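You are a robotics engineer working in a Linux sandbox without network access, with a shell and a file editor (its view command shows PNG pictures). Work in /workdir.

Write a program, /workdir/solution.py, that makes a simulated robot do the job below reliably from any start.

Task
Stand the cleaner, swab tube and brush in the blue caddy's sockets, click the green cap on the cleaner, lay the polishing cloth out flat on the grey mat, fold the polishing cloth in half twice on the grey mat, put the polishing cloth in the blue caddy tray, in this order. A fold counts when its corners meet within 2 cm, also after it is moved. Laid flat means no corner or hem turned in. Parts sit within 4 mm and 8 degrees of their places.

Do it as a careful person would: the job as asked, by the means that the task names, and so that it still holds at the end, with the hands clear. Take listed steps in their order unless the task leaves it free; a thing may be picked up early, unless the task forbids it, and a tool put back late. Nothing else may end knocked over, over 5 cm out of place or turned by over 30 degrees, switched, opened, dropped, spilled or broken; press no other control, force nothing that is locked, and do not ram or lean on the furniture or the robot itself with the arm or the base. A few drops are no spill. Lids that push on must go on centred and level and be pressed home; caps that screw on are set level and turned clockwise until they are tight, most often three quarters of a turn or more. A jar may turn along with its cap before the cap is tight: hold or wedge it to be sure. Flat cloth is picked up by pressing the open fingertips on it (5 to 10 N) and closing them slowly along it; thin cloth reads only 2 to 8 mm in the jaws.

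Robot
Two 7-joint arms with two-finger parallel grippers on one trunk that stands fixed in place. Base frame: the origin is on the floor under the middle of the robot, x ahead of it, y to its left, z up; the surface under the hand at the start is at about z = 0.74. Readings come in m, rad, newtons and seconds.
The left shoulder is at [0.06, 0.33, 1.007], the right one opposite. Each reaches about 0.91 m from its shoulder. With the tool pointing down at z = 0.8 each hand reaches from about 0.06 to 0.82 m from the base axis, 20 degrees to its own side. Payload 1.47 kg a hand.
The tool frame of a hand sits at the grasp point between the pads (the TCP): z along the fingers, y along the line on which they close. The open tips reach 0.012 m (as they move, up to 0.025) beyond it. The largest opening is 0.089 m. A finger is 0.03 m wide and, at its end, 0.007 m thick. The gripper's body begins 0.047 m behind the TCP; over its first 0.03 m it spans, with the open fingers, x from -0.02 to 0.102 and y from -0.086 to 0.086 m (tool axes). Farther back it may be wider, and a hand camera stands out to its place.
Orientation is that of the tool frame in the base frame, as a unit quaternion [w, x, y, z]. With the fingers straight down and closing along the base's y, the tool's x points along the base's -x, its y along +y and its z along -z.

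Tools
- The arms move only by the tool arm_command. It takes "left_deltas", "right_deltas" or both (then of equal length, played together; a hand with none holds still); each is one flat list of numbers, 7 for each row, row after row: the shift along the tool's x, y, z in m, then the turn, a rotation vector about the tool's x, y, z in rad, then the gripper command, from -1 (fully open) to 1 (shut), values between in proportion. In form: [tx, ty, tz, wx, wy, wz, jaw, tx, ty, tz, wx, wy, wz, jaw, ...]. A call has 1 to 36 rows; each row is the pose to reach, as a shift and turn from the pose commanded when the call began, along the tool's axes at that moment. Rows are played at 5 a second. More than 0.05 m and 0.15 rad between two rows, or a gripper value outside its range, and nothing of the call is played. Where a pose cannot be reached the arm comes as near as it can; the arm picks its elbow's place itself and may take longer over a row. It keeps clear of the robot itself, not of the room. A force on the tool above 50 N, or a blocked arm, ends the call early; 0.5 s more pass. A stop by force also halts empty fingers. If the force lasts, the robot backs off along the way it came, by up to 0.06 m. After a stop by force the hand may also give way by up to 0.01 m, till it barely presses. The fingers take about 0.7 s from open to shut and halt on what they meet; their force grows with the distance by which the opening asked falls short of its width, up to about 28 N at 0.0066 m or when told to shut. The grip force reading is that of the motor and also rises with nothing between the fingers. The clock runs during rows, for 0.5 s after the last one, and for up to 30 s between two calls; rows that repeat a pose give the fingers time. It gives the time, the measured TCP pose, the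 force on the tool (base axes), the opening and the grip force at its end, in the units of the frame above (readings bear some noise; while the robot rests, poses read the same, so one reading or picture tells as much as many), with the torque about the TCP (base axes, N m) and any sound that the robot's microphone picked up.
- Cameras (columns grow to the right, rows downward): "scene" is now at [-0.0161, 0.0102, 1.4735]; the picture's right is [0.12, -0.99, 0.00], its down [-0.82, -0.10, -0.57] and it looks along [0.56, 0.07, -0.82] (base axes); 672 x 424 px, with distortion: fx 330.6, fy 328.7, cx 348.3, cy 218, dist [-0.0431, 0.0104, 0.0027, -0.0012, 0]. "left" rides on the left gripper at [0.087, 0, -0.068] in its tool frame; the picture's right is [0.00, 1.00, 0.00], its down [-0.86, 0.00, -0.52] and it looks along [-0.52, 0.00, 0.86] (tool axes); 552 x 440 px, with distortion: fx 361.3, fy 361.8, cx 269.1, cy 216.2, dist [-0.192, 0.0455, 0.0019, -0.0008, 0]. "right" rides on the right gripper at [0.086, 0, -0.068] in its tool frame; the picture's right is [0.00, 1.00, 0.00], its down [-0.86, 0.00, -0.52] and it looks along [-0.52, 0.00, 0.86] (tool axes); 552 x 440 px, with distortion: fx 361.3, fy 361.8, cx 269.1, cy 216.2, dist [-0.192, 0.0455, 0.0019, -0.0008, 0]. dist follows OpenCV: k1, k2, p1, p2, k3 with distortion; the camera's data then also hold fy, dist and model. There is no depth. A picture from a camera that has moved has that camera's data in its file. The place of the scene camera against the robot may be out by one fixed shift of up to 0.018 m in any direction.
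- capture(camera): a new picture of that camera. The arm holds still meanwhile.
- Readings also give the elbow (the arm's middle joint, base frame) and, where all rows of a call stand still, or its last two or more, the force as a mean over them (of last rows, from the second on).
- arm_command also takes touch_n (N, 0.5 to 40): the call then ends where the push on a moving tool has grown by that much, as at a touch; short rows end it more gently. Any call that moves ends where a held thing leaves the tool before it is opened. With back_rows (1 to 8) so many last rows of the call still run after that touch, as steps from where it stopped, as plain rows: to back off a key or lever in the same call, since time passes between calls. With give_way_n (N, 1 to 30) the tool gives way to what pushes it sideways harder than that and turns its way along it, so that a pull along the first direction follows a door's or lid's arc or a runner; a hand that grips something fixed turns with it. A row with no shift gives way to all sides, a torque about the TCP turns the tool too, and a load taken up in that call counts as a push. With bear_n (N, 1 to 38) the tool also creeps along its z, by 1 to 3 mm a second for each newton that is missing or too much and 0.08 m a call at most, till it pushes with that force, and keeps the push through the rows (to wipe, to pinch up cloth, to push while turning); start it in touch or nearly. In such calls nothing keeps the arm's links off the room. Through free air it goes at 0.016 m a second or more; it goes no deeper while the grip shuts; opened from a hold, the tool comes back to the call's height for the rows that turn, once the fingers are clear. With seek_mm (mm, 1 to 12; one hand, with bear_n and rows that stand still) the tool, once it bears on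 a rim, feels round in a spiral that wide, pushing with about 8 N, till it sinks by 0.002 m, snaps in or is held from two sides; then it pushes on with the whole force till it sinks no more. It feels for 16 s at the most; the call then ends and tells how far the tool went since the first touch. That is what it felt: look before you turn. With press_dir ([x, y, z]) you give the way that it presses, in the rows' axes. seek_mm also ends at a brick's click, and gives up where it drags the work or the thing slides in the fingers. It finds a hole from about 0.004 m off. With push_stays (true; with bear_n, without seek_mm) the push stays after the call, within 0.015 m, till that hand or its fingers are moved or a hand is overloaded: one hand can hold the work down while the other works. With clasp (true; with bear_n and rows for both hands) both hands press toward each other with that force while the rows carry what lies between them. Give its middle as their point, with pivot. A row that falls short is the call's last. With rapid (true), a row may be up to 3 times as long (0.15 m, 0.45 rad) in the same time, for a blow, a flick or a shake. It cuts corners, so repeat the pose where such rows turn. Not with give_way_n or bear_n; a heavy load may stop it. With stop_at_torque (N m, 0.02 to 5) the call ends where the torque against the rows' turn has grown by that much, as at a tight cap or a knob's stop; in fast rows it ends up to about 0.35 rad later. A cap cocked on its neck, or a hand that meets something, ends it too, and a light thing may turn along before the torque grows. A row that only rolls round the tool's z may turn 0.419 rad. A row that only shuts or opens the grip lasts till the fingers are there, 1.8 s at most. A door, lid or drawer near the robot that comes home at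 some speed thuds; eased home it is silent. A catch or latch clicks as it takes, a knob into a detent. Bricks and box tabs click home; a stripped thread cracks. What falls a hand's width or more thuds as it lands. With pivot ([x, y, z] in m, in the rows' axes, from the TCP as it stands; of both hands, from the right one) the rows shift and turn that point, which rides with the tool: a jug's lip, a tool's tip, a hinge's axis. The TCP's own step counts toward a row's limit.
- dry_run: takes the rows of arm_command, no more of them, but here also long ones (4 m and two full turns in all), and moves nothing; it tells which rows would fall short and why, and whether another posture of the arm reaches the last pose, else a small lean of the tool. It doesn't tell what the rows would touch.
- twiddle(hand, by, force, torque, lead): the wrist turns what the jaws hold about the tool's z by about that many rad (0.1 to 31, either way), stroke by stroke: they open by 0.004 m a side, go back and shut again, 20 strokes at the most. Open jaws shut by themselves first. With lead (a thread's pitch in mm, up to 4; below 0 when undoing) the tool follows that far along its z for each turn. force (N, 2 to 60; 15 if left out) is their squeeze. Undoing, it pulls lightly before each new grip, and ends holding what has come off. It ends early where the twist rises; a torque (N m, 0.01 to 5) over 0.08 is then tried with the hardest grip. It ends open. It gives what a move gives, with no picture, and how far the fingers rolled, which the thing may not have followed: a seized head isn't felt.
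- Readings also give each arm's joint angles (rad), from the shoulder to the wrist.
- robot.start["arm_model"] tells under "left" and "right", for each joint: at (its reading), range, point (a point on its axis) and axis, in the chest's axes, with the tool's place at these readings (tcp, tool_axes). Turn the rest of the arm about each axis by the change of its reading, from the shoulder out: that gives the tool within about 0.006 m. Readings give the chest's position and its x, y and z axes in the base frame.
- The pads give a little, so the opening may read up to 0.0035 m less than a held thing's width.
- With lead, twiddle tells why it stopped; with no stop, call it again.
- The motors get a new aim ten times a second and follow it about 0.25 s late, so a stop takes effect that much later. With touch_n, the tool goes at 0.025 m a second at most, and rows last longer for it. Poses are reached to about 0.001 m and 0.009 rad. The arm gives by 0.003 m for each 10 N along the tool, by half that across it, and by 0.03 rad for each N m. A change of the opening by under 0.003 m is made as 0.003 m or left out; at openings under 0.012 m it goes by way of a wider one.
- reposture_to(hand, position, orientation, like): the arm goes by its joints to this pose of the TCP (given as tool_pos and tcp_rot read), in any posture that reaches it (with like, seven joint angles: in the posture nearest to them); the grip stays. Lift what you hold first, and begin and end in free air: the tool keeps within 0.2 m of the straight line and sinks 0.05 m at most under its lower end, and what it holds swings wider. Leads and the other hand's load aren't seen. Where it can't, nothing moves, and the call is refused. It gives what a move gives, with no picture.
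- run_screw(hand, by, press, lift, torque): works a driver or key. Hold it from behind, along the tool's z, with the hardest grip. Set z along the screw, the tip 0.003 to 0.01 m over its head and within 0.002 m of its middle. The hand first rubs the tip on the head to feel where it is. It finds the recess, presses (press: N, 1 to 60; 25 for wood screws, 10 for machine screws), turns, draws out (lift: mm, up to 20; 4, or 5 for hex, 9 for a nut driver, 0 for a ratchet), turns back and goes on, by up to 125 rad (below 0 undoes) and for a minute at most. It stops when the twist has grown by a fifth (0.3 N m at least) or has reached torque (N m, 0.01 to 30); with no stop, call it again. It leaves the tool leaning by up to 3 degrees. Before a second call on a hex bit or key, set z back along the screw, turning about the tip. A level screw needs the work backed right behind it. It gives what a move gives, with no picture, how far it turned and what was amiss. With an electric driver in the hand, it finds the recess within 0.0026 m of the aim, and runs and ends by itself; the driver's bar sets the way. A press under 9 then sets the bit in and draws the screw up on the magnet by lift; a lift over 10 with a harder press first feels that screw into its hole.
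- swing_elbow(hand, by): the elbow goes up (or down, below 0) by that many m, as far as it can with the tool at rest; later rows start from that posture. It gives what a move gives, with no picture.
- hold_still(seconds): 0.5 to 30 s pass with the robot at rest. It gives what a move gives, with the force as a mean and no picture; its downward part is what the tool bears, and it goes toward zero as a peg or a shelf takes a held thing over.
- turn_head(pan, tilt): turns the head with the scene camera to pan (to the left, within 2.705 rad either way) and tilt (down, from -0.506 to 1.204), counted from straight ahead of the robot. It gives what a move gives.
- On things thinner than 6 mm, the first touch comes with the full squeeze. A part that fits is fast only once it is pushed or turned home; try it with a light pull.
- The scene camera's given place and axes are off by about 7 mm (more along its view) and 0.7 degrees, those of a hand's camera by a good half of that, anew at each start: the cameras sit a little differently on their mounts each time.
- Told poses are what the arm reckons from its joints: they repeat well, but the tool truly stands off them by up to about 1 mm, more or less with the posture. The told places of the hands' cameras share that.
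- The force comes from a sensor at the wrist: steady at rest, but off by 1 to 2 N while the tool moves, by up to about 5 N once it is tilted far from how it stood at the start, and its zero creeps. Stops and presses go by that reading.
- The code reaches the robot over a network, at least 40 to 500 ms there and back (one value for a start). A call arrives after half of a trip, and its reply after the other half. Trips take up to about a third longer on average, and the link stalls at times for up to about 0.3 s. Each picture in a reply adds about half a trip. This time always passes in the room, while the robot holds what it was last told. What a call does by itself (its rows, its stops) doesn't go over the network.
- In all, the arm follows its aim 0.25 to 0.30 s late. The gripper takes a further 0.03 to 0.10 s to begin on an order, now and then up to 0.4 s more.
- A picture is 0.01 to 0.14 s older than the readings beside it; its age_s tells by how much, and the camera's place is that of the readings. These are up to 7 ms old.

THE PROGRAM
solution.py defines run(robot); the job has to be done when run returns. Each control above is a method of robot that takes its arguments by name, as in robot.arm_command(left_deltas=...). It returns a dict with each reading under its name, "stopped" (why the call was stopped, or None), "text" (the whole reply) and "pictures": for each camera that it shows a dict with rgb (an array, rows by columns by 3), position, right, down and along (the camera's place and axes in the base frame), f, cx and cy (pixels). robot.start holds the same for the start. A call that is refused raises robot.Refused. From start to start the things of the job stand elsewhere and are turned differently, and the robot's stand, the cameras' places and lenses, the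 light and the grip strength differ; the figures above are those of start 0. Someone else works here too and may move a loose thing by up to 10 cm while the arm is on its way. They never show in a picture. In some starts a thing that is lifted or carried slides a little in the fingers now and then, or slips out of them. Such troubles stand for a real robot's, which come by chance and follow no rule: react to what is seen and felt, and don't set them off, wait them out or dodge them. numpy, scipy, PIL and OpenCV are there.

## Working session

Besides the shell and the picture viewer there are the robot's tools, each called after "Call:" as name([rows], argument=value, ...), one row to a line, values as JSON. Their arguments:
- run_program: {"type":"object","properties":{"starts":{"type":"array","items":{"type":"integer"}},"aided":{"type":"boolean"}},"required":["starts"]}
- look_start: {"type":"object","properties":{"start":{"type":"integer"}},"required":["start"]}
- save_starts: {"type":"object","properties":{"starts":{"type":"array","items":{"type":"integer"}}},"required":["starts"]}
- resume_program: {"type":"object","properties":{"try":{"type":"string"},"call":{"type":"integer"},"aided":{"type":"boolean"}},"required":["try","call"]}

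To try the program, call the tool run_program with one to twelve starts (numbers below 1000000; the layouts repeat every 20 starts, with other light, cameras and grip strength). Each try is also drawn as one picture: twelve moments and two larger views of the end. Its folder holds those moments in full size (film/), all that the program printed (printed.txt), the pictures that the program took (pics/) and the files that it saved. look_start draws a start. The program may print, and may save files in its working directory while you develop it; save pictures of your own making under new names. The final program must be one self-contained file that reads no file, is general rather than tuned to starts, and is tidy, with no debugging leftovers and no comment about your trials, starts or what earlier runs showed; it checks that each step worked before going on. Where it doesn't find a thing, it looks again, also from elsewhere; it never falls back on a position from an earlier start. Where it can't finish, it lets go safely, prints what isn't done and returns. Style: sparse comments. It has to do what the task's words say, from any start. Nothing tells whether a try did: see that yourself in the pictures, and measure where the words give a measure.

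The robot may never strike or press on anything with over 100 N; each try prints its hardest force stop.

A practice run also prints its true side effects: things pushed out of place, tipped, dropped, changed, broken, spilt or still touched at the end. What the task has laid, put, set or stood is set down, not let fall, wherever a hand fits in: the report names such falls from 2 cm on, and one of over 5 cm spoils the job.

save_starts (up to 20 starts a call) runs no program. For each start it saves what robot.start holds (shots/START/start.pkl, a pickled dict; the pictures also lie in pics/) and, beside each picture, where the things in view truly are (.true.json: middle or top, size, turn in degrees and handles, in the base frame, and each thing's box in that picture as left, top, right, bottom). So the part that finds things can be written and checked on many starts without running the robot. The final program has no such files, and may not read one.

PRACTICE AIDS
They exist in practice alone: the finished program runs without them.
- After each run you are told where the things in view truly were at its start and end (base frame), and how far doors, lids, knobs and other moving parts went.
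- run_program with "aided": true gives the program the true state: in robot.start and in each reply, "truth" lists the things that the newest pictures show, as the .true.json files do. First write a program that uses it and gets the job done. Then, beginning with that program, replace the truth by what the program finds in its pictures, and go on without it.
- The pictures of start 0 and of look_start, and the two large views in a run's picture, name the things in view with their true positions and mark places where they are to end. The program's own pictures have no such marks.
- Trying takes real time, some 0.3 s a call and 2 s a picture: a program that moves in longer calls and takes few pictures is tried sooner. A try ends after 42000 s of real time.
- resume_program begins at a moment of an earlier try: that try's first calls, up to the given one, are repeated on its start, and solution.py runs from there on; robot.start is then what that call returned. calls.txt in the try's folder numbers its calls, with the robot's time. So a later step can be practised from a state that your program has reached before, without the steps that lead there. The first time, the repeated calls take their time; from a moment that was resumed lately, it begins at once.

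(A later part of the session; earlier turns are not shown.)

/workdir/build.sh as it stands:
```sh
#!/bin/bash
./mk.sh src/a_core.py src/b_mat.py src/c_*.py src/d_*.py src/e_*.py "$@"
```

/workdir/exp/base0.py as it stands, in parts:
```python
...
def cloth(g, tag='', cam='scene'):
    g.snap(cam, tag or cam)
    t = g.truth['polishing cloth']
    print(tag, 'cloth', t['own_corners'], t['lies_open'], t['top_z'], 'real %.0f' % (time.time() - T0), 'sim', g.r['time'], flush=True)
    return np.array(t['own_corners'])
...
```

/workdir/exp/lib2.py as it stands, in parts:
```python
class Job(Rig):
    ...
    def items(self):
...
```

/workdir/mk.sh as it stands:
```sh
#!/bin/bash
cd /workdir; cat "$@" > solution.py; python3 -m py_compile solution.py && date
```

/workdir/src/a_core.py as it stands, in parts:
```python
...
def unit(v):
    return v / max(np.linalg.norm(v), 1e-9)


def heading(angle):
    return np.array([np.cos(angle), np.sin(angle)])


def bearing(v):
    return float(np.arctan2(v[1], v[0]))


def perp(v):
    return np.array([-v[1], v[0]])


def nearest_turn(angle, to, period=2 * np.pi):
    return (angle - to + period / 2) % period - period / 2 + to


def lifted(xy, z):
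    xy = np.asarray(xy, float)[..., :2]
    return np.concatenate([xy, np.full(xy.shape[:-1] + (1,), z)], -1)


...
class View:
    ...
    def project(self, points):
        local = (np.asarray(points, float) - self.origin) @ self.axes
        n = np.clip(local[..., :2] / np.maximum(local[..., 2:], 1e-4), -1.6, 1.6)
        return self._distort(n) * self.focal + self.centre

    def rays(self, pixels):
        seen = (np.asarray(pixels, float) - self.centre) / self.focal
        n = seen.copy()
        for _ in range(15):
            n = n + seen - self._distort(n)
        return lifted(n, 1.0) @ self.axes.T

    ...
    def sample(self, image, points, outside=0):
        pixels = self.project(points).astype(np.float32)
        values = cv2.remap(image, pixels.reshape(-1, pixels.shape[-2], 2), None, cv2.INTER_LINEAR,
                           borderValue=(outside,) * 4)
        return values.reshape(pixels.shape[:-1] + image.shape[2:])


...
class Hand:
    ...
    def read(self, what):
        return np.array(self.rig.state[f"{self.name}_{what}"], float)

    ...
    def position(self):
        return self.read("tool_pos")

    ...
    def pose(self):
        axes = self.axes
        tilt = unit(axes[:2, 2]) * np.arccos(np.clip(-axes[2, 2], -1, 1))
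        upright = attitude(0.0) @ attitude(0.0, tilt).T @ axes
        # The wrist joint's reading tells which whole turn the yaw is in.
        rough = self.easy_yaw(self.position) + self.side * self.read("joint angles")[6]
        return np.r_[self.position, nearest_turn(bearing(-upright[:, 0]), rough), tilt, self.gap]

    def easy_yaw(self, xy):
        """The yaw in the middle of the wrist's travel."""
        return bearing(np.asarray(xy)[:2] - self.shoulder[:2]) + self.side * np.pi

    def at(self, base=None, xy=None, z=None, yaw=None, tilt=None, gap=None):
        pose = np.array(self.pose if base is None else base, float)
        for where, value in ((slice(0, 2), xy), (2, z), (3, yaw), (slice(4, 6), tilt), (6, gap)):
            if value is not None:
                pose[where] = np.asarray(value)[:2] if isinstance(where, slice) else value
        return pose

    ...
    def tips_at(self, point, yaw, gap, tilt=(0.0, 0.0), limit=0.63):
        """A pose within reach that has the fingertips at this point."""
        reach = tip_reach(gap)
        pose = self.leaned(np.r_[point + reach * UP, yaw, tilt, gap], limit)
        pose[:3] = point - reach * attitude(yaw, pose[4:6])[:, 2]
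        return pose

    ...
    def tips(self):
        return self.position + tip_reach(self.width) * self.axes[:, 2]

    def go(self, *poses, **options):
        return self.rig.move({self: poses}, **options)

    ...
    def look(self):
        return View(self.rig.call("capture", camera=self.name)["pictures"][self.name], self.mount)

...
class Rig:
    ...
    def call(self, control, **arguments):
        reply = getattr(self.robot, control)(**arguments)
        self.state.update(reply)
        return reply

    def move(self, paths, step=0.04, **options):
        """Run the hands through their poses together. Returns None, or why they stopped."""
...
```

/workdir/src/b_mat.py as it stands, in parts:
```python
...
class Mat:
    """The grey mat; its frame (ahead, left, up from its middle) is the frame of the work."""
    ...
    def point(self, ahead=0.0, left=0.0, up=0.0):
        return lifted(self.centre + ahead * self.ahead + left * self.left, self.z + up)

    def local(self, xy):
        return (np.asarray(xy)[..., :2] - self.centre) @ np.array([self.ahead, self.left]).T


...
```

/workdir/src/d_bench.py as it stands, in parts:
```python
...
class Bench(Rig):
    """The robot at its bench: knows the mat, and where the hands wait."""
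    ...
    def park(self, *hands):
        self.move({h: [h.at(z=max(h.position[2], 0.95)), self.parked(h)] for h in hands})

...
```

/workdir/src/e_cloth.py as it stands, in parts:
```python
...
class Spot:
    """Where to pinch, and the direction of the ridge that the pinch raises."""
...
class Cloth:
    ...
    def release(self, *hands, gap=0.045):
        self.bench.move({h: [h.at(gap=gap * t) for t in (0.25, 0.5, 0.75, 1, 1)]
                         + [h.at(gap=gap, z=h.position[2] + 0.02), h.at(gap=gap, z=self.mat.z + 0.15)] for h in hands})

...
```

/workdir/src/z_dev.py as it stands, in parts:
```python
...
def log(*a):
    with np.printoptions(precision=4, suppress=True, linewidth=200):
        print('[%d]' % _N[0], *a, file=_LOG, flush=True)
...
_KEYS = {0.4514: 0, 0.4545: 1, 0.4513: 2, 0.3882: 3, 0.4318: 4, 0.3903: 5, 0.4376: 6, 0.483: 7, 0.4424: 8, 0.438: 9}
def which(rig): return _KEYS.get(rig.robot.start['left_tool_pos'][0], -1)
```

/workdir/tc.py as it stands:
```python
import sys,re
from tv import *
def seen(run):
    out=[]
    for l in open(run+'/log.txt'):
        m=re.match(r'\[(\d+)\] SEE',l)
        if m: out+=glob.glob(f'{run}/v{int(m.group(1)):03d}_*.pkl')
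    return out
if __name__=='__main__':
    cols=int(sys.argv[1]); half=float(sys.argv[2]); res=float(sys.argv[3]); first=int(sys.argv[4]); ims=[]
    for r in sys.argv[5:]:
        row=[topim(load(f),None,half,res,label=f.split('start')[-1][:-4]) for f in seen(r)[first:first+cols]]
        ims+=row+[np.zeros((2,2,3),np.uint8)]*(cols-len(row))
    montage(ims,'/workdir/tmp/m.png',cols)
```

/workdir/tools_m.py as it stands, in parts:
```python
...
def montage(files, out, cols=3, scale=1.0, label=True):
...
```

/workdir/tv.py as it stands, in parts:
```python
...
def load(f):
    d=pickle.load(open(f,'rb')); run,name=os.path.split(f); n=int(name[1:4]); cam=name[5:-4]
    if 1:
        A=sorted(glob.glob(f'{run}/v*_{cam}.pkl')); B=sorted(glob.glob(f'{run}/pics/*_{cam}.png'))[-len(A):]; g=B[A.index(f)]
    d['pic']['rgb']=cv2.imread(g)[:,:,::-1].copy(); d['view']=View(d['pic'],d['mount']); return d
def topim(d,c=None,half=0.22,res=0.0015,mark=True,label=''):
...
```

View /workdir/tmp/m.png

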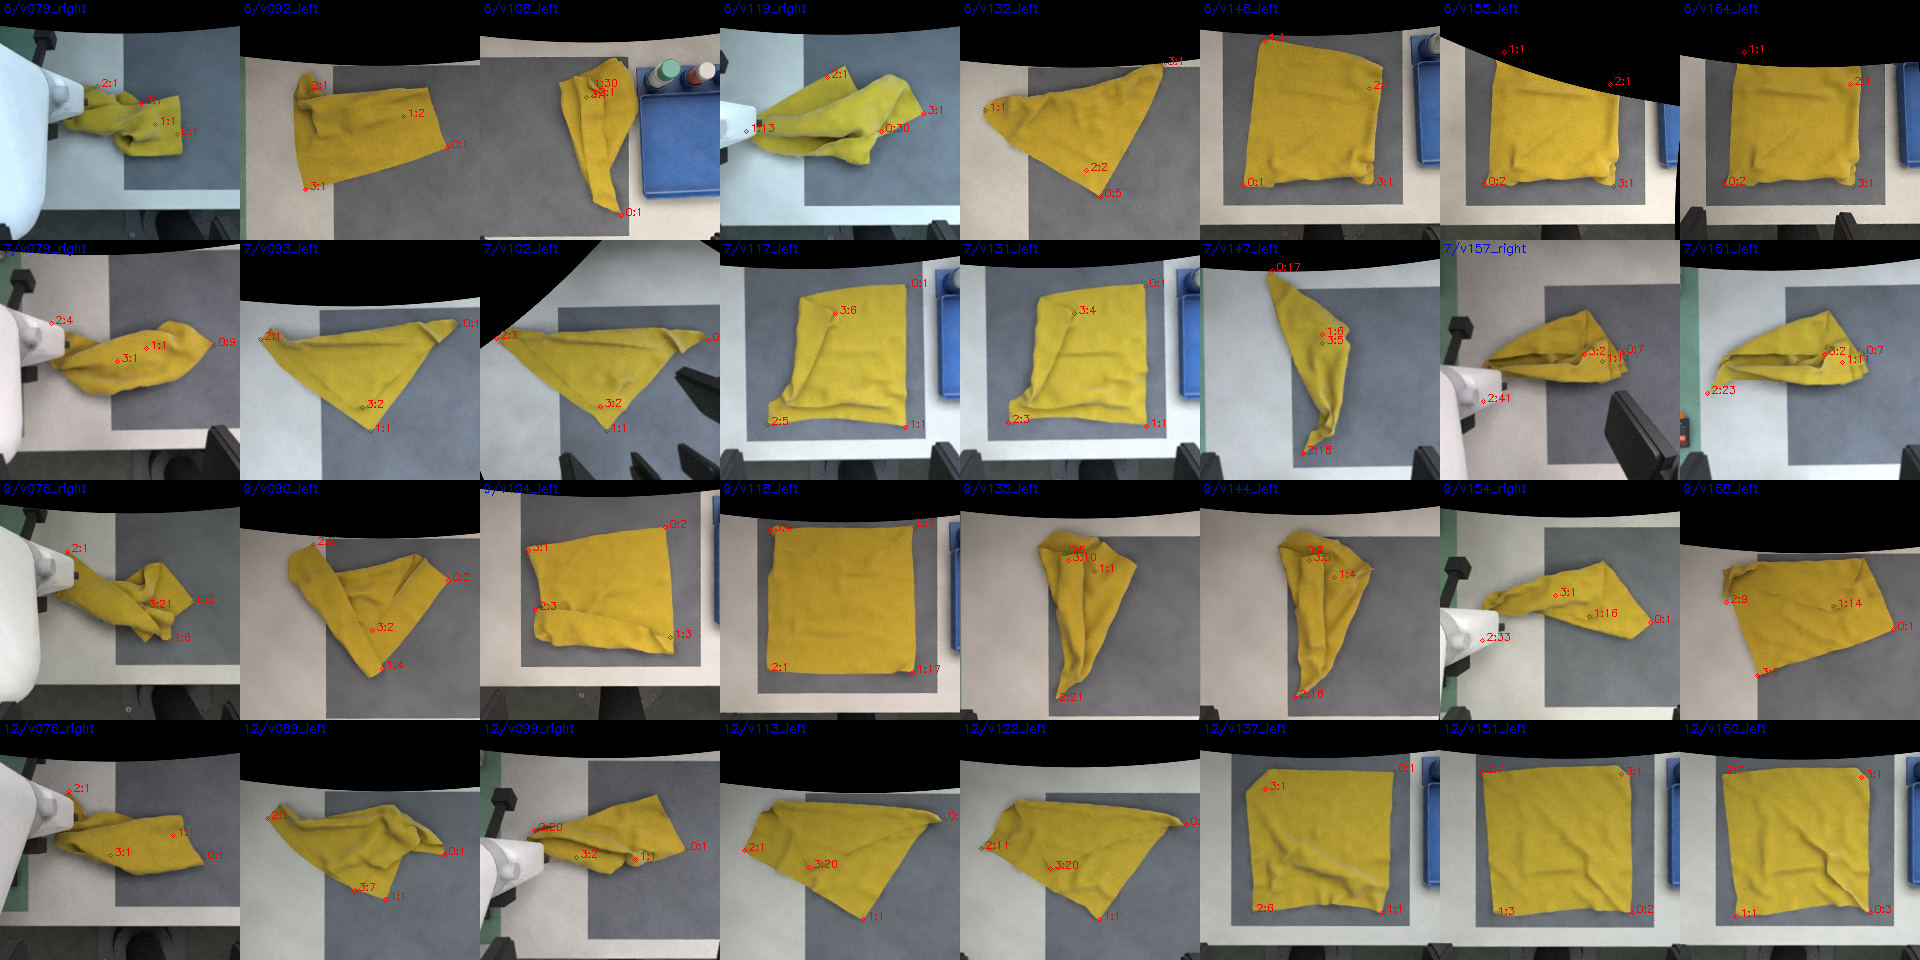

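```bash
cd /workdir; python - <<'E'
from tc import *
import solution as S
for s in (1,2,3,4,5,6,7,9,12,18):
    r=f'runs/007_start{s}'; o=[];mx=[]
    for f in seen(r):
        t=pickle.load(open(f,'rb'))['truth']['polishing cloth']; C=np.array(t['own_corners']); e=[np.linalg.norm(C[k]-C[k-1]) for k in range(4)]; mx+=e
        if t['lies_open']>0.75: o.append('%s %.2f top%d %s'%(f[-12:-9],t['lies_open'],1000*(t['top_z']-.74),np.round(1000*np.array(e)).astype(int)))
    print(s,np.round(np.sort(mx)[-3:],3),*o,sep=' | ')
ims=[topim(load(f'runs/007_start{f}_left.pkl'),None,0.18,0.0006,mark=False) for f in ('9/v118','3/v114','12/v151','1/v123','3/v162','2/v112')]
montage(ims,'tmp/m.png',3)
E
rm -f log.txt; sed -n '/^\[104\] ACT/,/^\[118\]/p' runs/007_start3/log.txt | head -0; sed -n '/^\[104\] PINCH/,/^\[114\]/p' runs/007_start3/log.txt | cut -c1-135
```

```text
1 | [0.287 0.29  0.298] | 114 0.87 top25 [298 227 252 280] | 123 0.88 top20 [281 233 263 287] | 138 0.87 top19 [204 264 264 273] | 152 0.87 top18 [270 256 229 265]
2 | [0.28  0.288 0.291] | 112 0.89 top17 [262 280 268 242] | 126 0.78 top37 [166 267 252 238] | 134 0.79 top30 [182 268 258 246] | 148 0.87 top25 [256 234 260 247]
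3 | [0.294 0.294 0.296] | 114 0.91 top17 [278 278 293 288] | 123 0.91 top18 [294 281 282 285] | 138 0.86 top29 [276 280 294 270] | 147 0.92 top16 [294 285 276 292] | 162 0.91 top13 [281 267 278 280] | 177 0.89 top20 [267 262 274 276]
4 | [0.285 0.288 0.291] | 114 0.80 top31 [279 231 253 251] | 128 0.78 top27 [271 241 240 278] | 142 0.85 top30 [251 264 269 288] | 156 0.81 top28 [220 275 266 270]
5 | [0.286 0.286 0.294] | 115 0.78 top30 [121 231 263 241] | 144 0.77 top29 [169 215 235 247]
6 | [0.293 0.294 0.298] | 146 0.76 top28 [258 293 232 194]
7 | [0.283 0.287 0.288]
9 | [0.286 0.286 0.286] | 118 0.95 top17 [283 286 286 280]
12 | [0.284 0.286 0.288] | 137 0.87 top28 [262 284 259 243] | 151 0.94 top12 [277 277 283 277] | 160 0.91 top20 [270 268 286 277] | 175 0.90 top23 [280 272 243 270]
18 | [0.292 0.293 0.294]
[104] PINCH [0.0024, 0.0024]
[105]   . l t252 r996 [ 0.439  0.096  1.104  2.411 -0.005 -0.002  0.   ] w 0.0024 F [ 0.  -0.3 -0.2]   
[105]   . r t252 r996 [ 0.441 -0.113  1.105 -2.336  0.003 -0.003  0.   ] w 0.0024 F [ 0.3  0.4 -0.1]   
[106]   . l t255 r1025 [0.441 0.096 1.106 2.416 0.008 0.003 0.   ] w 0.0024 F [ 0.1 -0.4 -0.4]   
[106]   . r t255 r1025 [ 0.441 -0.113  1.104 -2.351 -0.002  0.004  0.   ] w 0.0024 F [ 0.5  0.  -0.3]   
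[107]   . l t257 r1038 [ 0.439  0.105  1.105  2.413  0.007 -0.003  0.   ] w 0.0024 F [-0.1 -2.5 -0.4] {'touch_n': 3} stopped in row 3 (
[107]   . r t257 r1038 [ 0.441 -0.122  1.104 -2.351 -0.     0.006  0.   ] w 0.0024 F [-0.1  2.5 -0.1] {'touch_n': 3} stopped in row 3 (
[107] SPAN 0.22097950511838899 0.0024 0.0024
[108]   pic scene [[0.419, -0.142, 1.101], [0.444, -0.125, 0.833], [0.452, 0.14, 0.835], [0.414, 0.118, 1.095]] 0.17 1.101
[109]   . l t260 r1065 [ 0.672  0.104  1.084  2.412  0.13  -0.046  0.   ] w 0.0024 F [ 0.5 -0.4  0.2]   
[109]   . r t260 r1065 [ 0.673 -0.119  1.083 -2.348  0.112  0.032  0.   ] w 0.0024 F [-0.1  0.4 -0.3]   
[110]   . l t264 r1114 [ 0.345  0.101  0.766  2.416  0.005 -0.004  0.   ] w 0.0024 F [ 1.4 -0.2  4.7]   
[110]   . r t264 r1114 [ 0.346 -0.12   0.766 -2.338  0.007  0.003  0.   ] w 0.0024 F [1.9 0.1 7.1]   
[111]   . l t269 r1142 [ 0.344  0.101  0.888  2.416 -0.003 -0.003  0.045] w 0.0451 F [ 0.3 -0.3 -0.4]   
[111]   . r t269 r1142 [ 0.344 -0.121  0.888 -2.338  0.     0.004  0.045] w 0.0451 F [-0.1  0.2 -0.1]   
[112]   . r t272 r1149 [ 0.381 -0.367  1.02  -2.702  0.002 -0.002  0.089] w 0.0888 F [0. 0. 0.]   
[113]   . l t274 r1154 [ 0.412 -0.009  1.099  3.146  0.311  0.005  0.089] w 0.0888 F [0.4 0.4 0.2]   
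[114]   pic left [[0.325, -0.147, 0.755], [0.603, -0.146, 0.741], [0.604, 0.147, 0.741], [0.316, 0.131, 0.744]] 0.91 0.757
```

View /workdir/tmp/m.png

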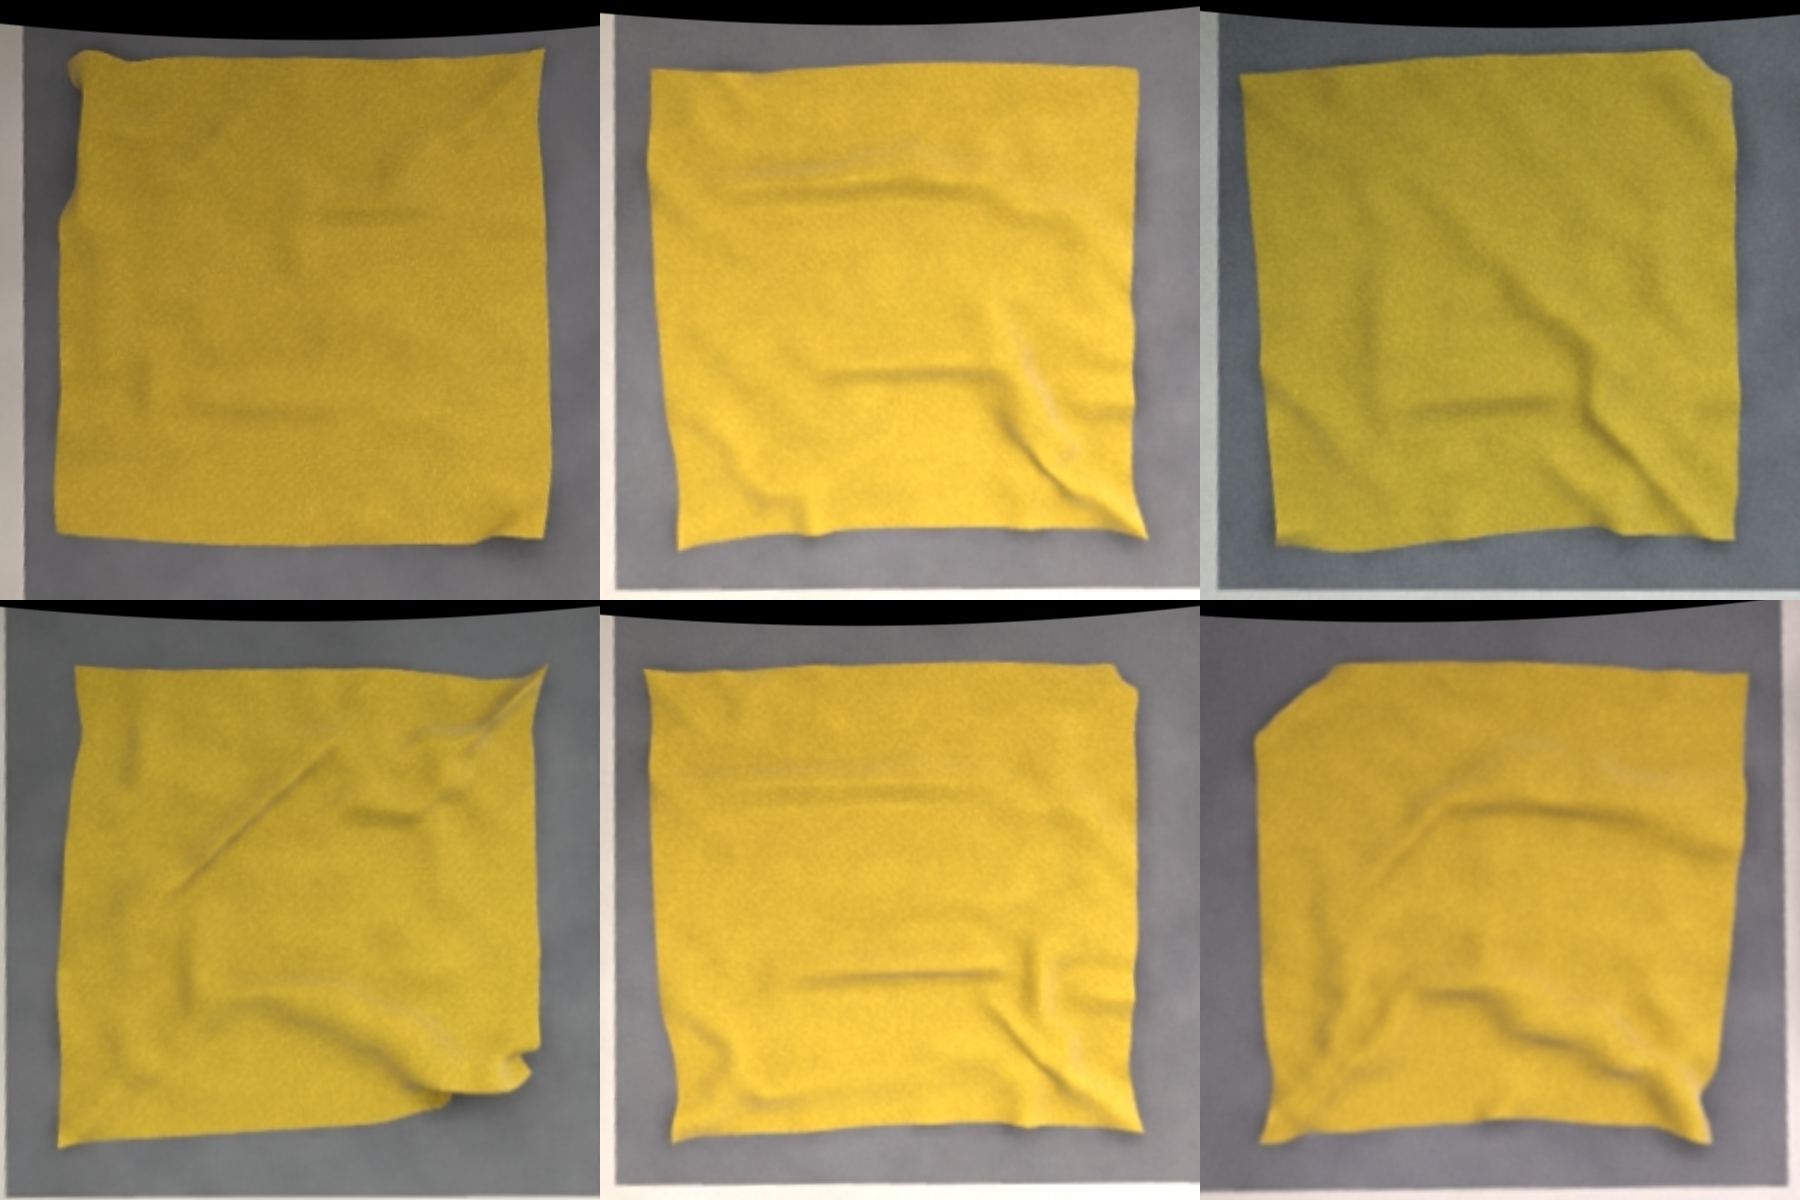

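```bash
cd /workdir; python - <<'E'
from tc import *
ims=[]
for f in '1/v114 1/v123 1/v138 1/v152 2/v112 2/v148 3/v114 3/v138 3/v147 3/v162 3/v177 4/v142 9/v118 12/v137 12/v151 12/v160 12/v175 4/v114'.split():
    d=load(f'runs/007_start{f}_left.pkl'); C=np.array(d['truth']['polishing cloth']['own_corners']); C[:,2]=0.743
    S=np.array([[0,0],[1,0],[1,1],[0,1.]]); A=np.linalg.lstsq(np.c_[S,np.ones(4)],C,rcond=None)[0]
    u,v=np.meshgrid(np.linspace(-.1,1.1,300),np.linspace(-.1,1.1,300))
    im=d['view'].sample(d['view'].rgb,np.stack([u,v,np.ones_like(u)],-1)@A).astype(np.float32)[...,0]
    m=np.median(im[60:240,60:240]); im=cv2.GaussianBlur(im,(0,0),1.2); im=np.clip(128+(im/m-1)*900,0,255).astype(np.uint8); im=cv2.cvtColor(im,cv2.COLOR_GRAY2BGR)
    near=np.argsort(C[:,0])[:2]
    cv2.putText(im,f+' near %d%d'%tuple(near),(3,12),0,0.45,(0,0,255),1); ims.append(im)
montage(ims,'tmp/m.png',6)
E
```

```text
(no output)
```

View /workdir/tmp/m.png

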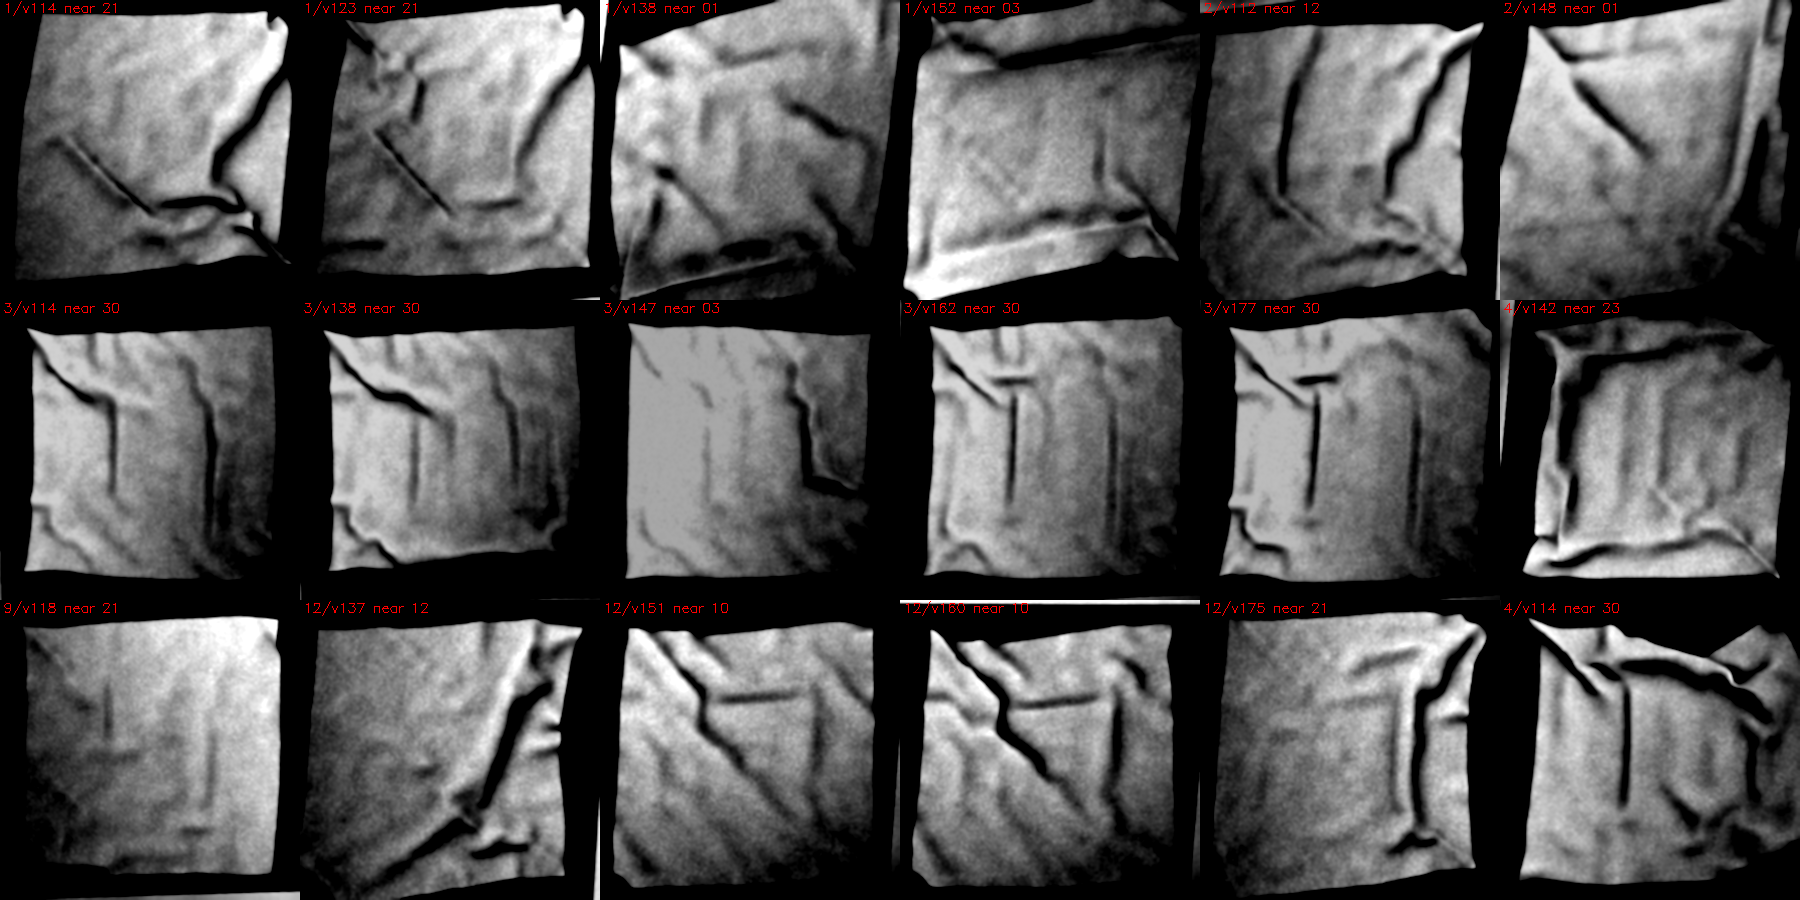

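```bash
cd /workdir
cat > exp/res.py <<'E'

def resumed(robot, line):
    import re
    v = [float(x) for x in re.findall(r'-?\d+\.?\d*(?:e-?\d+)?', line.split('MAT')[1])]
    j = Bench(robot); j.mat = Mat(v[0], v[1], 0.74, v[3]); j.left.mount, j.right.mount = np.array(v[4:10]), np.array(v[10:16])
    c = Cloth(j); c.where = j.mat.centre
    return j, c
def corners(): return np.array(TRUTH['polishing cloth']['own_corners'])[:, :2]
def see(c, tag=''):
    if c.right.position[1] > c.mat.centre[1] - 0.3: c.bench.park(c.right)
    o = c.look(c.left, c.mat.point(0.02, 0)); gaps(tag + ' %.4f %.2f' % (o.area, TRUTH['polishing cloth']['lies_open'])); return o
def gaps(tag):
    C = np.array(TRUTH['polishing cloth']['own_corners']); log('SEE', tag, np.round([1000 * np.linalg.norm(C[k] - C[k - 1]) for k in range(4)]), np.round([1000 * np.linalg.norm(C[k] - C[k - 2]) for k in range(2)]))
def strokes(c, lines, force=3, step=0.012):
    """lines: hand -> (a, b, force); fingers shut, broad side leading"""
    P = {}
    for h, (a, b, f) in lines.items():
        d = b - a if np.linalg.norm(b - a) > 0 else np.array([1.0, 0])
        yaw = nearest_turn(bearing(perp(d)), h.easy_yaw(a), np.pi)
        P[h] = h.tips_at(lifted(a, c.mat.z), yaw, 0.0, limit=0.64)
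    c.bench.move({h: [h.at(p, z=p[2] + 0.08), h.at(p, z=p[2] + 0.01)] for h, p in P.items()})
    for h, p in P.items(): h.go(h.at(p, z=p[2] - 0.004), step=0.004, touch_n=2)
    Z = {h: h.position[2] - 0.0004 * (lines[h][2] - h.read('force')[2]) for h in P}
    c.bench.move({h: [h.at(p, z=Z[h]), h.at(p, z=Z[h]), h.at(p, xy=lines[h][1], z=Z[h])] for h, p in P.items()}, step=step)
    c.bench.move({h: [h.at(z=p[2] + 0.02), h.at(z=p[2] + 0.1)] for h, p in P.items()})
E
grep MAT runs/007_start2/log.txt > tmp/mat2.txt
cat > exp/e7.py <<E
def run(robot):
    j, c = resumed(robot, '''$(cat tmp/mat2.txt)''')
    L, R = j.hands
    o = see(c, 'start'); C = corners(); mid = o.centre
    d = unit(C[3] - mid); edge = o.ring[np.argmin(np.abs((o.ring - mid) @ perp(d)) + 9 * ((o.ring - mid) @ d < 0))]
    a = edge - 0.016 * d
    strokes(c, {L: (a, a - 0.055 * d, 3)}); o = see(c, 'inward'); C = corners()
    d = unit(C[3] - C[1])
    strokes(c, {L: (C[3] - 0.04 * d, mid + 0.215 * d, 3), R: (C[1] + 0.05 * d, C[1] + 0.05 * d, 8)}); o = see(c, 'outward'); C = corners()
    d = unit(C[2] - C[0])
    strokes(c, {L: (C[2] - 0.04 * d, C[2] - 0.01 * d, 3), R: (C[0] + 0.04 * d, C[0] + 0.01 * d, 3)}); o = see(c, 'diag'); C = corners()
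    d = unit(C[2] - C[1])
    strokes(c, {L: (C[2] - 0.025 * d + [0.02, 0], C[2] + [0.02, 0], 4), R: (C[1] + 0.025 * d + [0.02, 0], C[1] + [0.02, 0], 4)}); o = see(c, 'hem')
E
./build.sh src/z_dev.py exp/res.py exp/e7.py; sed -n '108,114p' runs/007_start2/calls.txt | cut -c1-150
```

```text
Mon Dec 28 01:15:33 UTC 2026
108 253.7 s arm_command
109 257.9 s arm_command
110 260.4 s arm_command
111 265.1 s arm_command
112 265.3 s capture
113 269.8 s arm_command
114 271.5 s arm_command
```

Call:
resume_program(try="007_start2", call=111, aided=true)

```text
start 2: the program ran to its end; ended at 328 s after 34 calls; force stops 0; side effects: none; picture: runs/008_start2/film.png
truly, at the start (base frame, m): screen cleaner middle [0.334, -0.077, 0.791], turned -174.0 degrees; swab tube middle [0.319, 0.025, 0.779], turned 59.0 degrees; dust brush middle [0.353, -0.272, 0.79], turned -119.0 degrees; cleaner cap middle [0.386, -0.149, 0.754], turned 160.0 degrees; polishing cloth middle [0.481, 0.357, 0.756], its own corners [[0.452, 0.328, 0.741], [0.505, 0.28, 0.752], [0.574, 0.447, 0.741], [0.433, 0.388, 0.741]], 25% lying open; grey mat top [0.52, 0.14, 0.74], turned -90.0 degrees; blue caddy tray top [0.525, -0.165, 0.744], turned -90.0 degrees; cleaning caddy middle [0.553, -0.165, 0.756], turned -90.0 degrees; bench supply middle [0.546, -0.43, 0.81], turned -90.0 degrees; dead battery middle [0.416, 0.538, 0.742], turned -90.0 degrees; red test lead middle [0.38, -0.466, 0.743]
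truly, at the end (base frame, m): screen cleaner middle [0.652, -0.098, 0.795], turned -166.0 degrees; swab tube middle [0.653, -0.167, 0.783], turned 24.0 degrees; dust brush middle [0.653, -0.229, 0.794], turned -117.0 degrees; cleaner cap middle [0.652, -0.098, 0.838], turned 146.0 degrees; polishing cloth middle [0.599, 0.201, 0.742], its own corners [[0.736, 0.041, 0.741], [0.45, 0.071, 0.741], [0.465, 0.367, 0.742], [0.697, 0.288, 0.742]], 92% lying open; grey mat top [0.52, 0.14, 0.74], turned -90.0 degrees; blue caddy tray top [0.525, -0.164, 0.744], turned -90.0 degrees; cleaning caddy middle [0.553, -0.164, 0.756], turned -90.0 degrees; bench supply middle [0.546, -0.43, 0.81], turned -90.0 degrees; red test lead middle [0.38, -0.466, 0.743]; black test lead middle [0.275, -0.466, 0.743]
```

```bash
cd /workdir; cut -c1-140 runs/008_start2/log.txt | grep -v "pic " | grep -E "SEE|0\.76[0-9]"; python tc.py 5 0.22 0.0012 0 runs/008_start2
```

```text
[2] SEE start 0.0777 0.89 [262. 280. 268. 242.] [404. 335.]
[4]   . l t271 r1245 [ 0.618  0.249  0.767  2.422 -0.002  0.001  0.   ] w 0.0 F [-0.2 -0.4  1.4] {'touch_n': 2} stopped in row 4 (left hand)
[5]   . l t273 r1257 [0.582 0.208 0.767 2.413 0.001 0.002 0.   ] w 0.0 F [0.6 0.2 2.3]   
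[8] SEE inward 0.0759 0.87 [246. 280. 270. 236.] [405. 316.]
[10]   . l t283 r1293 [0.572 0.196 0.766 2.257 0.004 0.    0.   ] w 0.0 F [-0.2 -0.1  0.9] {'touch_n': 2} stopped in row 4 (left hand): the 
[11]   . r t284 r1303 [ 0.406  0.042  0.766 -1.572 -0.001 -0.004  0.   ] w 0.0 F [-0.3 -0.4  1.2] {'touch_n': 2} stopped in row 4 (right han
[12]   . l t288 r1332 [0.676 0.281 0.766 2.257 0.003 0.001 0.   ] w 0.0 F [-0.8 -0.5  2. ]   
[12]   . r t288 r1332 [ 0.405  0.042  0.765 -1.572  0.     0.006  0.   ] w 0.0 F [ 0.  -0.3  4.6]   
[18] SEE outward 0.0748 0.85 [241. 283. 275. 232.] [393. 329.]
[20]   . l t303 r1383 [ 0.495  0.327  0.766  3.827 -0.003 -0.003  0.   ] w 0.0 F [-0.6 -0.5  0.7] {'touch_n': 2} stopped in row 4 (left hand
[21]   . r t304 r1395 [ 0.688  0.082  0.769 -2.456  0.15   0.098  0.   ] w 0.0 F [-0.1 -0.1  0.6] {'touch_n': 2} stopped in row 4 (right han
[22]   . l t306 r1410 [ 0.476  0.351  0.766  3.817 -0.002 -0.005  0.   ] w 0.0 F [ 0.6 -2.   3. ]   
[22]   . r t306 r1410 [ 0.71   0.061  0.768 -2.466  0.15   0.097  0.   ] w 0.0 F [-1.3  1.6  2.9]   
[26] SEE diag 0.0684 0.90 [255. 291. 287. 242.] [426. 323.]
[28]   . l t317 r1449 [0.486 0.339 0.766 3.086 0.004 0.004 0.   ] w 0.0 F [-0.7 -0.4  0.9] {'touch_n': 2} stopped in row 4 (left hand): the 
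[29]   . r t318 r1461 [ 0.474  0.103  0.766 -3.194  0.004  0.004  0.   ] w 0.0 F [-0.3  0.   0.9] {'touch_n': 2} stopped in row 4 (right han
[30]   . l t320 r1474 [0.488 0.363 0.766 3.086 0.004 0.002 0.   ] w 0.0 F [-1.1 -2.7  3.2]   
[30]   . r t320 r1474 [ 0.471  0.077  0.766 -3.194 -0.004 -0.004  0.   ] w 0.0 F [-0.3  1.9  1.9]   
[34] SEE hem 0.0714 0.92 [250. 288. 296. 245.] [424. 329.]
```

View /workdir/tmp/m.png

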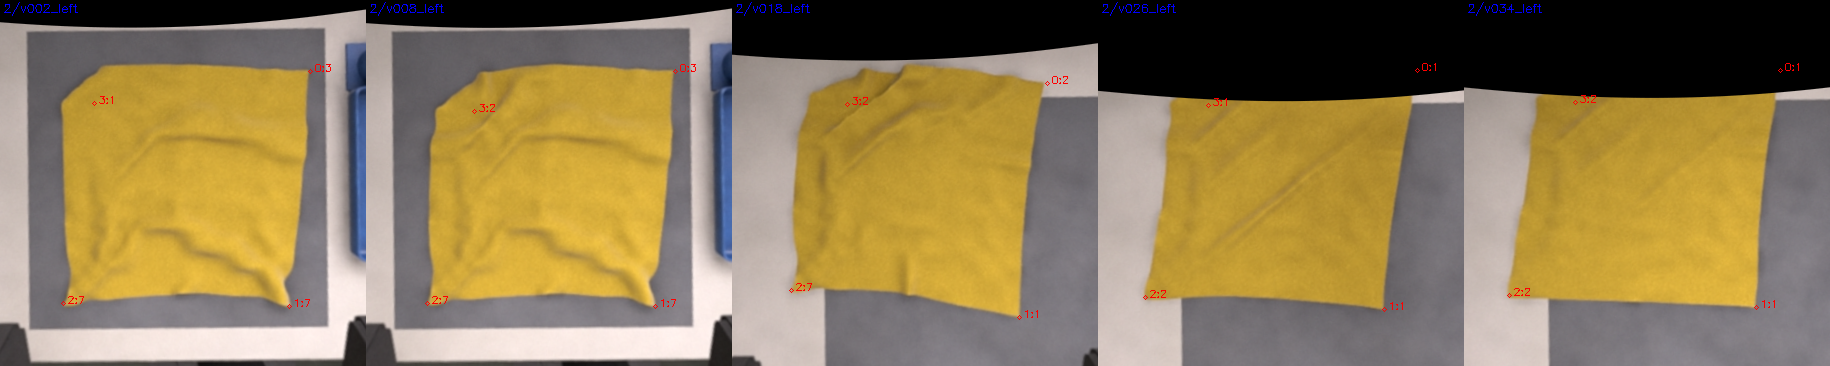

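```bash
cd /workdir; python - <<'E'
from tc import *
ims=[]
for s in (1,2,3,4,5,7,9,12):
    L=open(f'runs/007_start{s}/log.txt').read()
    for m in re.finditer(r'ACT (hem|run)((?!ACT).)*?\[(\d+)\]   pic scene',L,re.S):
        d=load(f'runs/007_start{s}/v{int(m.group(3)):03d}_scene.pkl'); st=d['state']; a,b=np.array(st['left_tool_pos']),np.array(st['right_tool_pos']); c=(a+b)/2
        u,v=np.meshgrid(np.linspace(.19,-.19,228),np.linspace(0.04,-.34,228))
        im=d['view'].sample(d['view'].rgb,np.stack([np.full(u.shape,c[0]),c[1]+u,c[2]+v],-1))[:,:,::-1].copy()
        for k,Q in enumerate(d['truth']['polishing cloth']['own_corners']):
            P=d['view'].rays(d['view'].project(Q)); o=d['view'].origin; P=o+P*(c[0]-o[0])/P[0]
            q=(int((.19-(P[1]-c[1]))*600),int((.04-(P[2]-c[2]))*600)); cv2.circle(im,q,2,(0,0,255),1); cv2.putText(im,'%d:%d'%(k,1000*(Q[0]-c[0])),(q[0]-14,q[1]+12),0,0.35,(0,0,255),1)
        cv2.putText(im,f'{s}/{m.group(3)}',(90,12),0,0.45,(255,0,0),1); ims.append(im)
montage(ims,'tmp/m.png',8)
E
```

```text
(no output)
```

View /workdir/tmp/m.png

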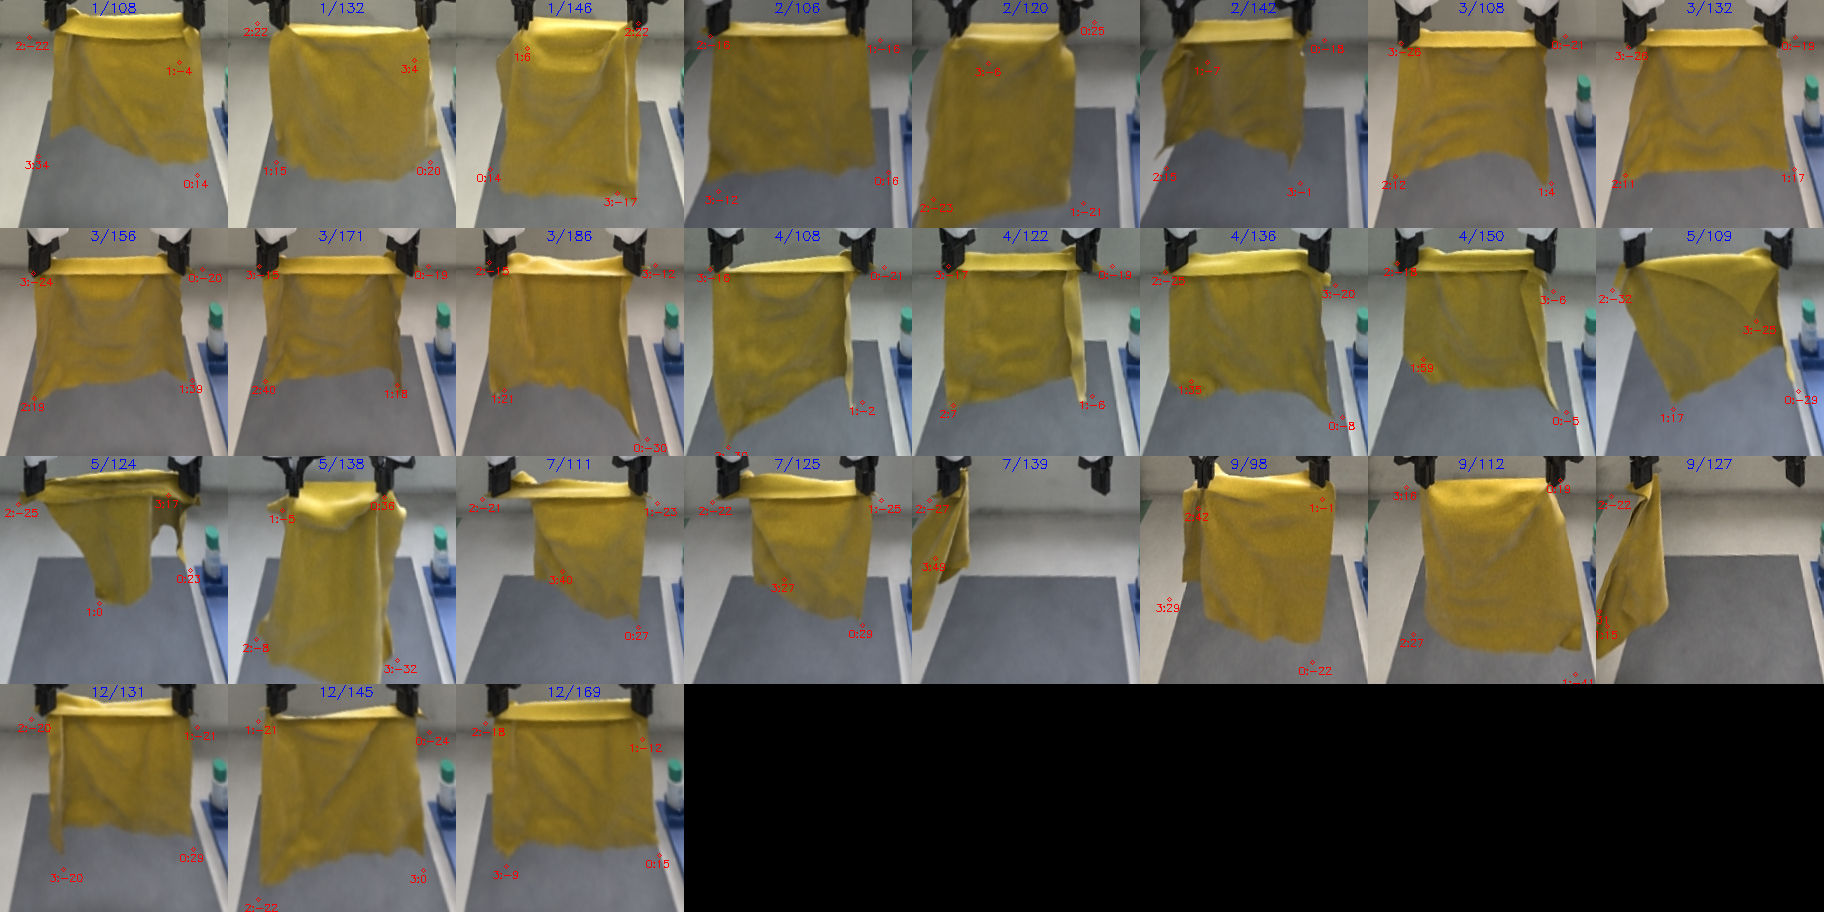

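```bash
cd /workdir
cat >> exp/res.py <<'E'
def pinch2(c, spots, force=8, gap=0.036, draw=0.0, n=6):
    P = {}
    for hand, spot in spots.items():
        others = sum((unit(s.xy - spot.xy) for s in spots.values()), np.zeros(2)); easy = hand.easy_yaw(spot.xy)
        yaw = min((nearest_turn(bearing(way * spot.ridge), easy) for way in (1, -1)), key=lambda y: abs(y - easy) - 1.2 * heading(y) @ others + 9 * (abs(y - easy) > 2.5))
        P[hand] = hand.tips_at(lifted(spot.xy, c.mat.z), yaw, gap, limit=0.645), others
    c.bench.move({h: [h.at(p, z=p[2] + 0.08), h.at(p, z=p[2] + 0.006)] for h, (p, _) in P.items()})
    c.bench.move({h: [h.at(xy=p[:2] + draw * t * o, gap=gap * (1 - t)) for t in [0] * 7 + list(np.linspace(0, 1, n + 1)[1:]) + [1, 1]] for h, (p, o) in P.items()}, bear_n=force)
    c.bench.move({h: [h.at(z=h.position[2] + 0.03)] for h in spots}, step=0.015)
    log('PINCH', [h.width for h in spots])
    return all(h.width > 0.0008 for h in spots)
def true_spot(k, inset=0.03):
    C = corners(); d = unit(C.mean(0) - C[k]); return Spot(C[k] + inset * d, d)
def comb(c, relax=0.008, low=0.003, shot=True):
    L, R = c.bench.hands; m = c.mat
    line = L.tips[:2] - R.tips[:2]; turn = nearest_turn(bearing(m.left) - bearing(line), 0.0); yaws = {h: h.pose[3] + turn for h in (L, R)}
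    def poses(ahead, up, span): return {h: h.tips_at(m.point(ahead, h.side * span / 2, up), yaws[h], 0.0) for h in yaws}
    def run(ps, **o): return c.bench.move({h: [p[h] for p in ps] for h in yaws}, **o)
    span = min(np.linalg.norm(line) - 0.015, 0.23); x = m.local((L.tips + R.tips) / 2)[0]
    run([poses(0.6 * x, 0.2, span), poses(-0.1, 0.31, span)])
    run([poses(-0.1, 0.31, 0.4)], step=0.008, touch_n=2.5); span = np.linalg.norm(L.tips - R.tips) - relax; log('SPAN', span)
    run([poses(-0.27, 0.31, span), poses(-0.27, 0.17, span)])
    if shot: c.bench.call('capture', camera='scene')
    run([poses(-0.2, 0.14, span), poses(-0.05, 0.05, span), poses(0.1, 0.012, span), poses(0.126, low, span)], step=0.025)
    c.release(L, R)
def pair(c, far):
    C = corners(); ks = np.argsort(C[:, 0] * (-1 if far else 1))[:2]; ks = sorted(ks, key=lambda k: -C[k, 1])
    return {c.left: true_spot(ks[0]), c.right: true_spot(ks[1])}
E
cat > exp/e8.py <<E
def run(robot):
    j, c = resumed(robot, '''$(cat tmp/mat2.txt)''')
    L, R = j.hands
    o = see(c, 'start')
    for far in (0, 1, 0, 1):
        if pinch2(c, pair(c, far)): comb(c)
        else: c.release(L, R)
        see(c, 'far%d' % far)
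E
./build.sh src/z_dev.py exp/res.py exp/e8.py
```

```text
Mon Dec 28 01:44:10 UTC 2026
```

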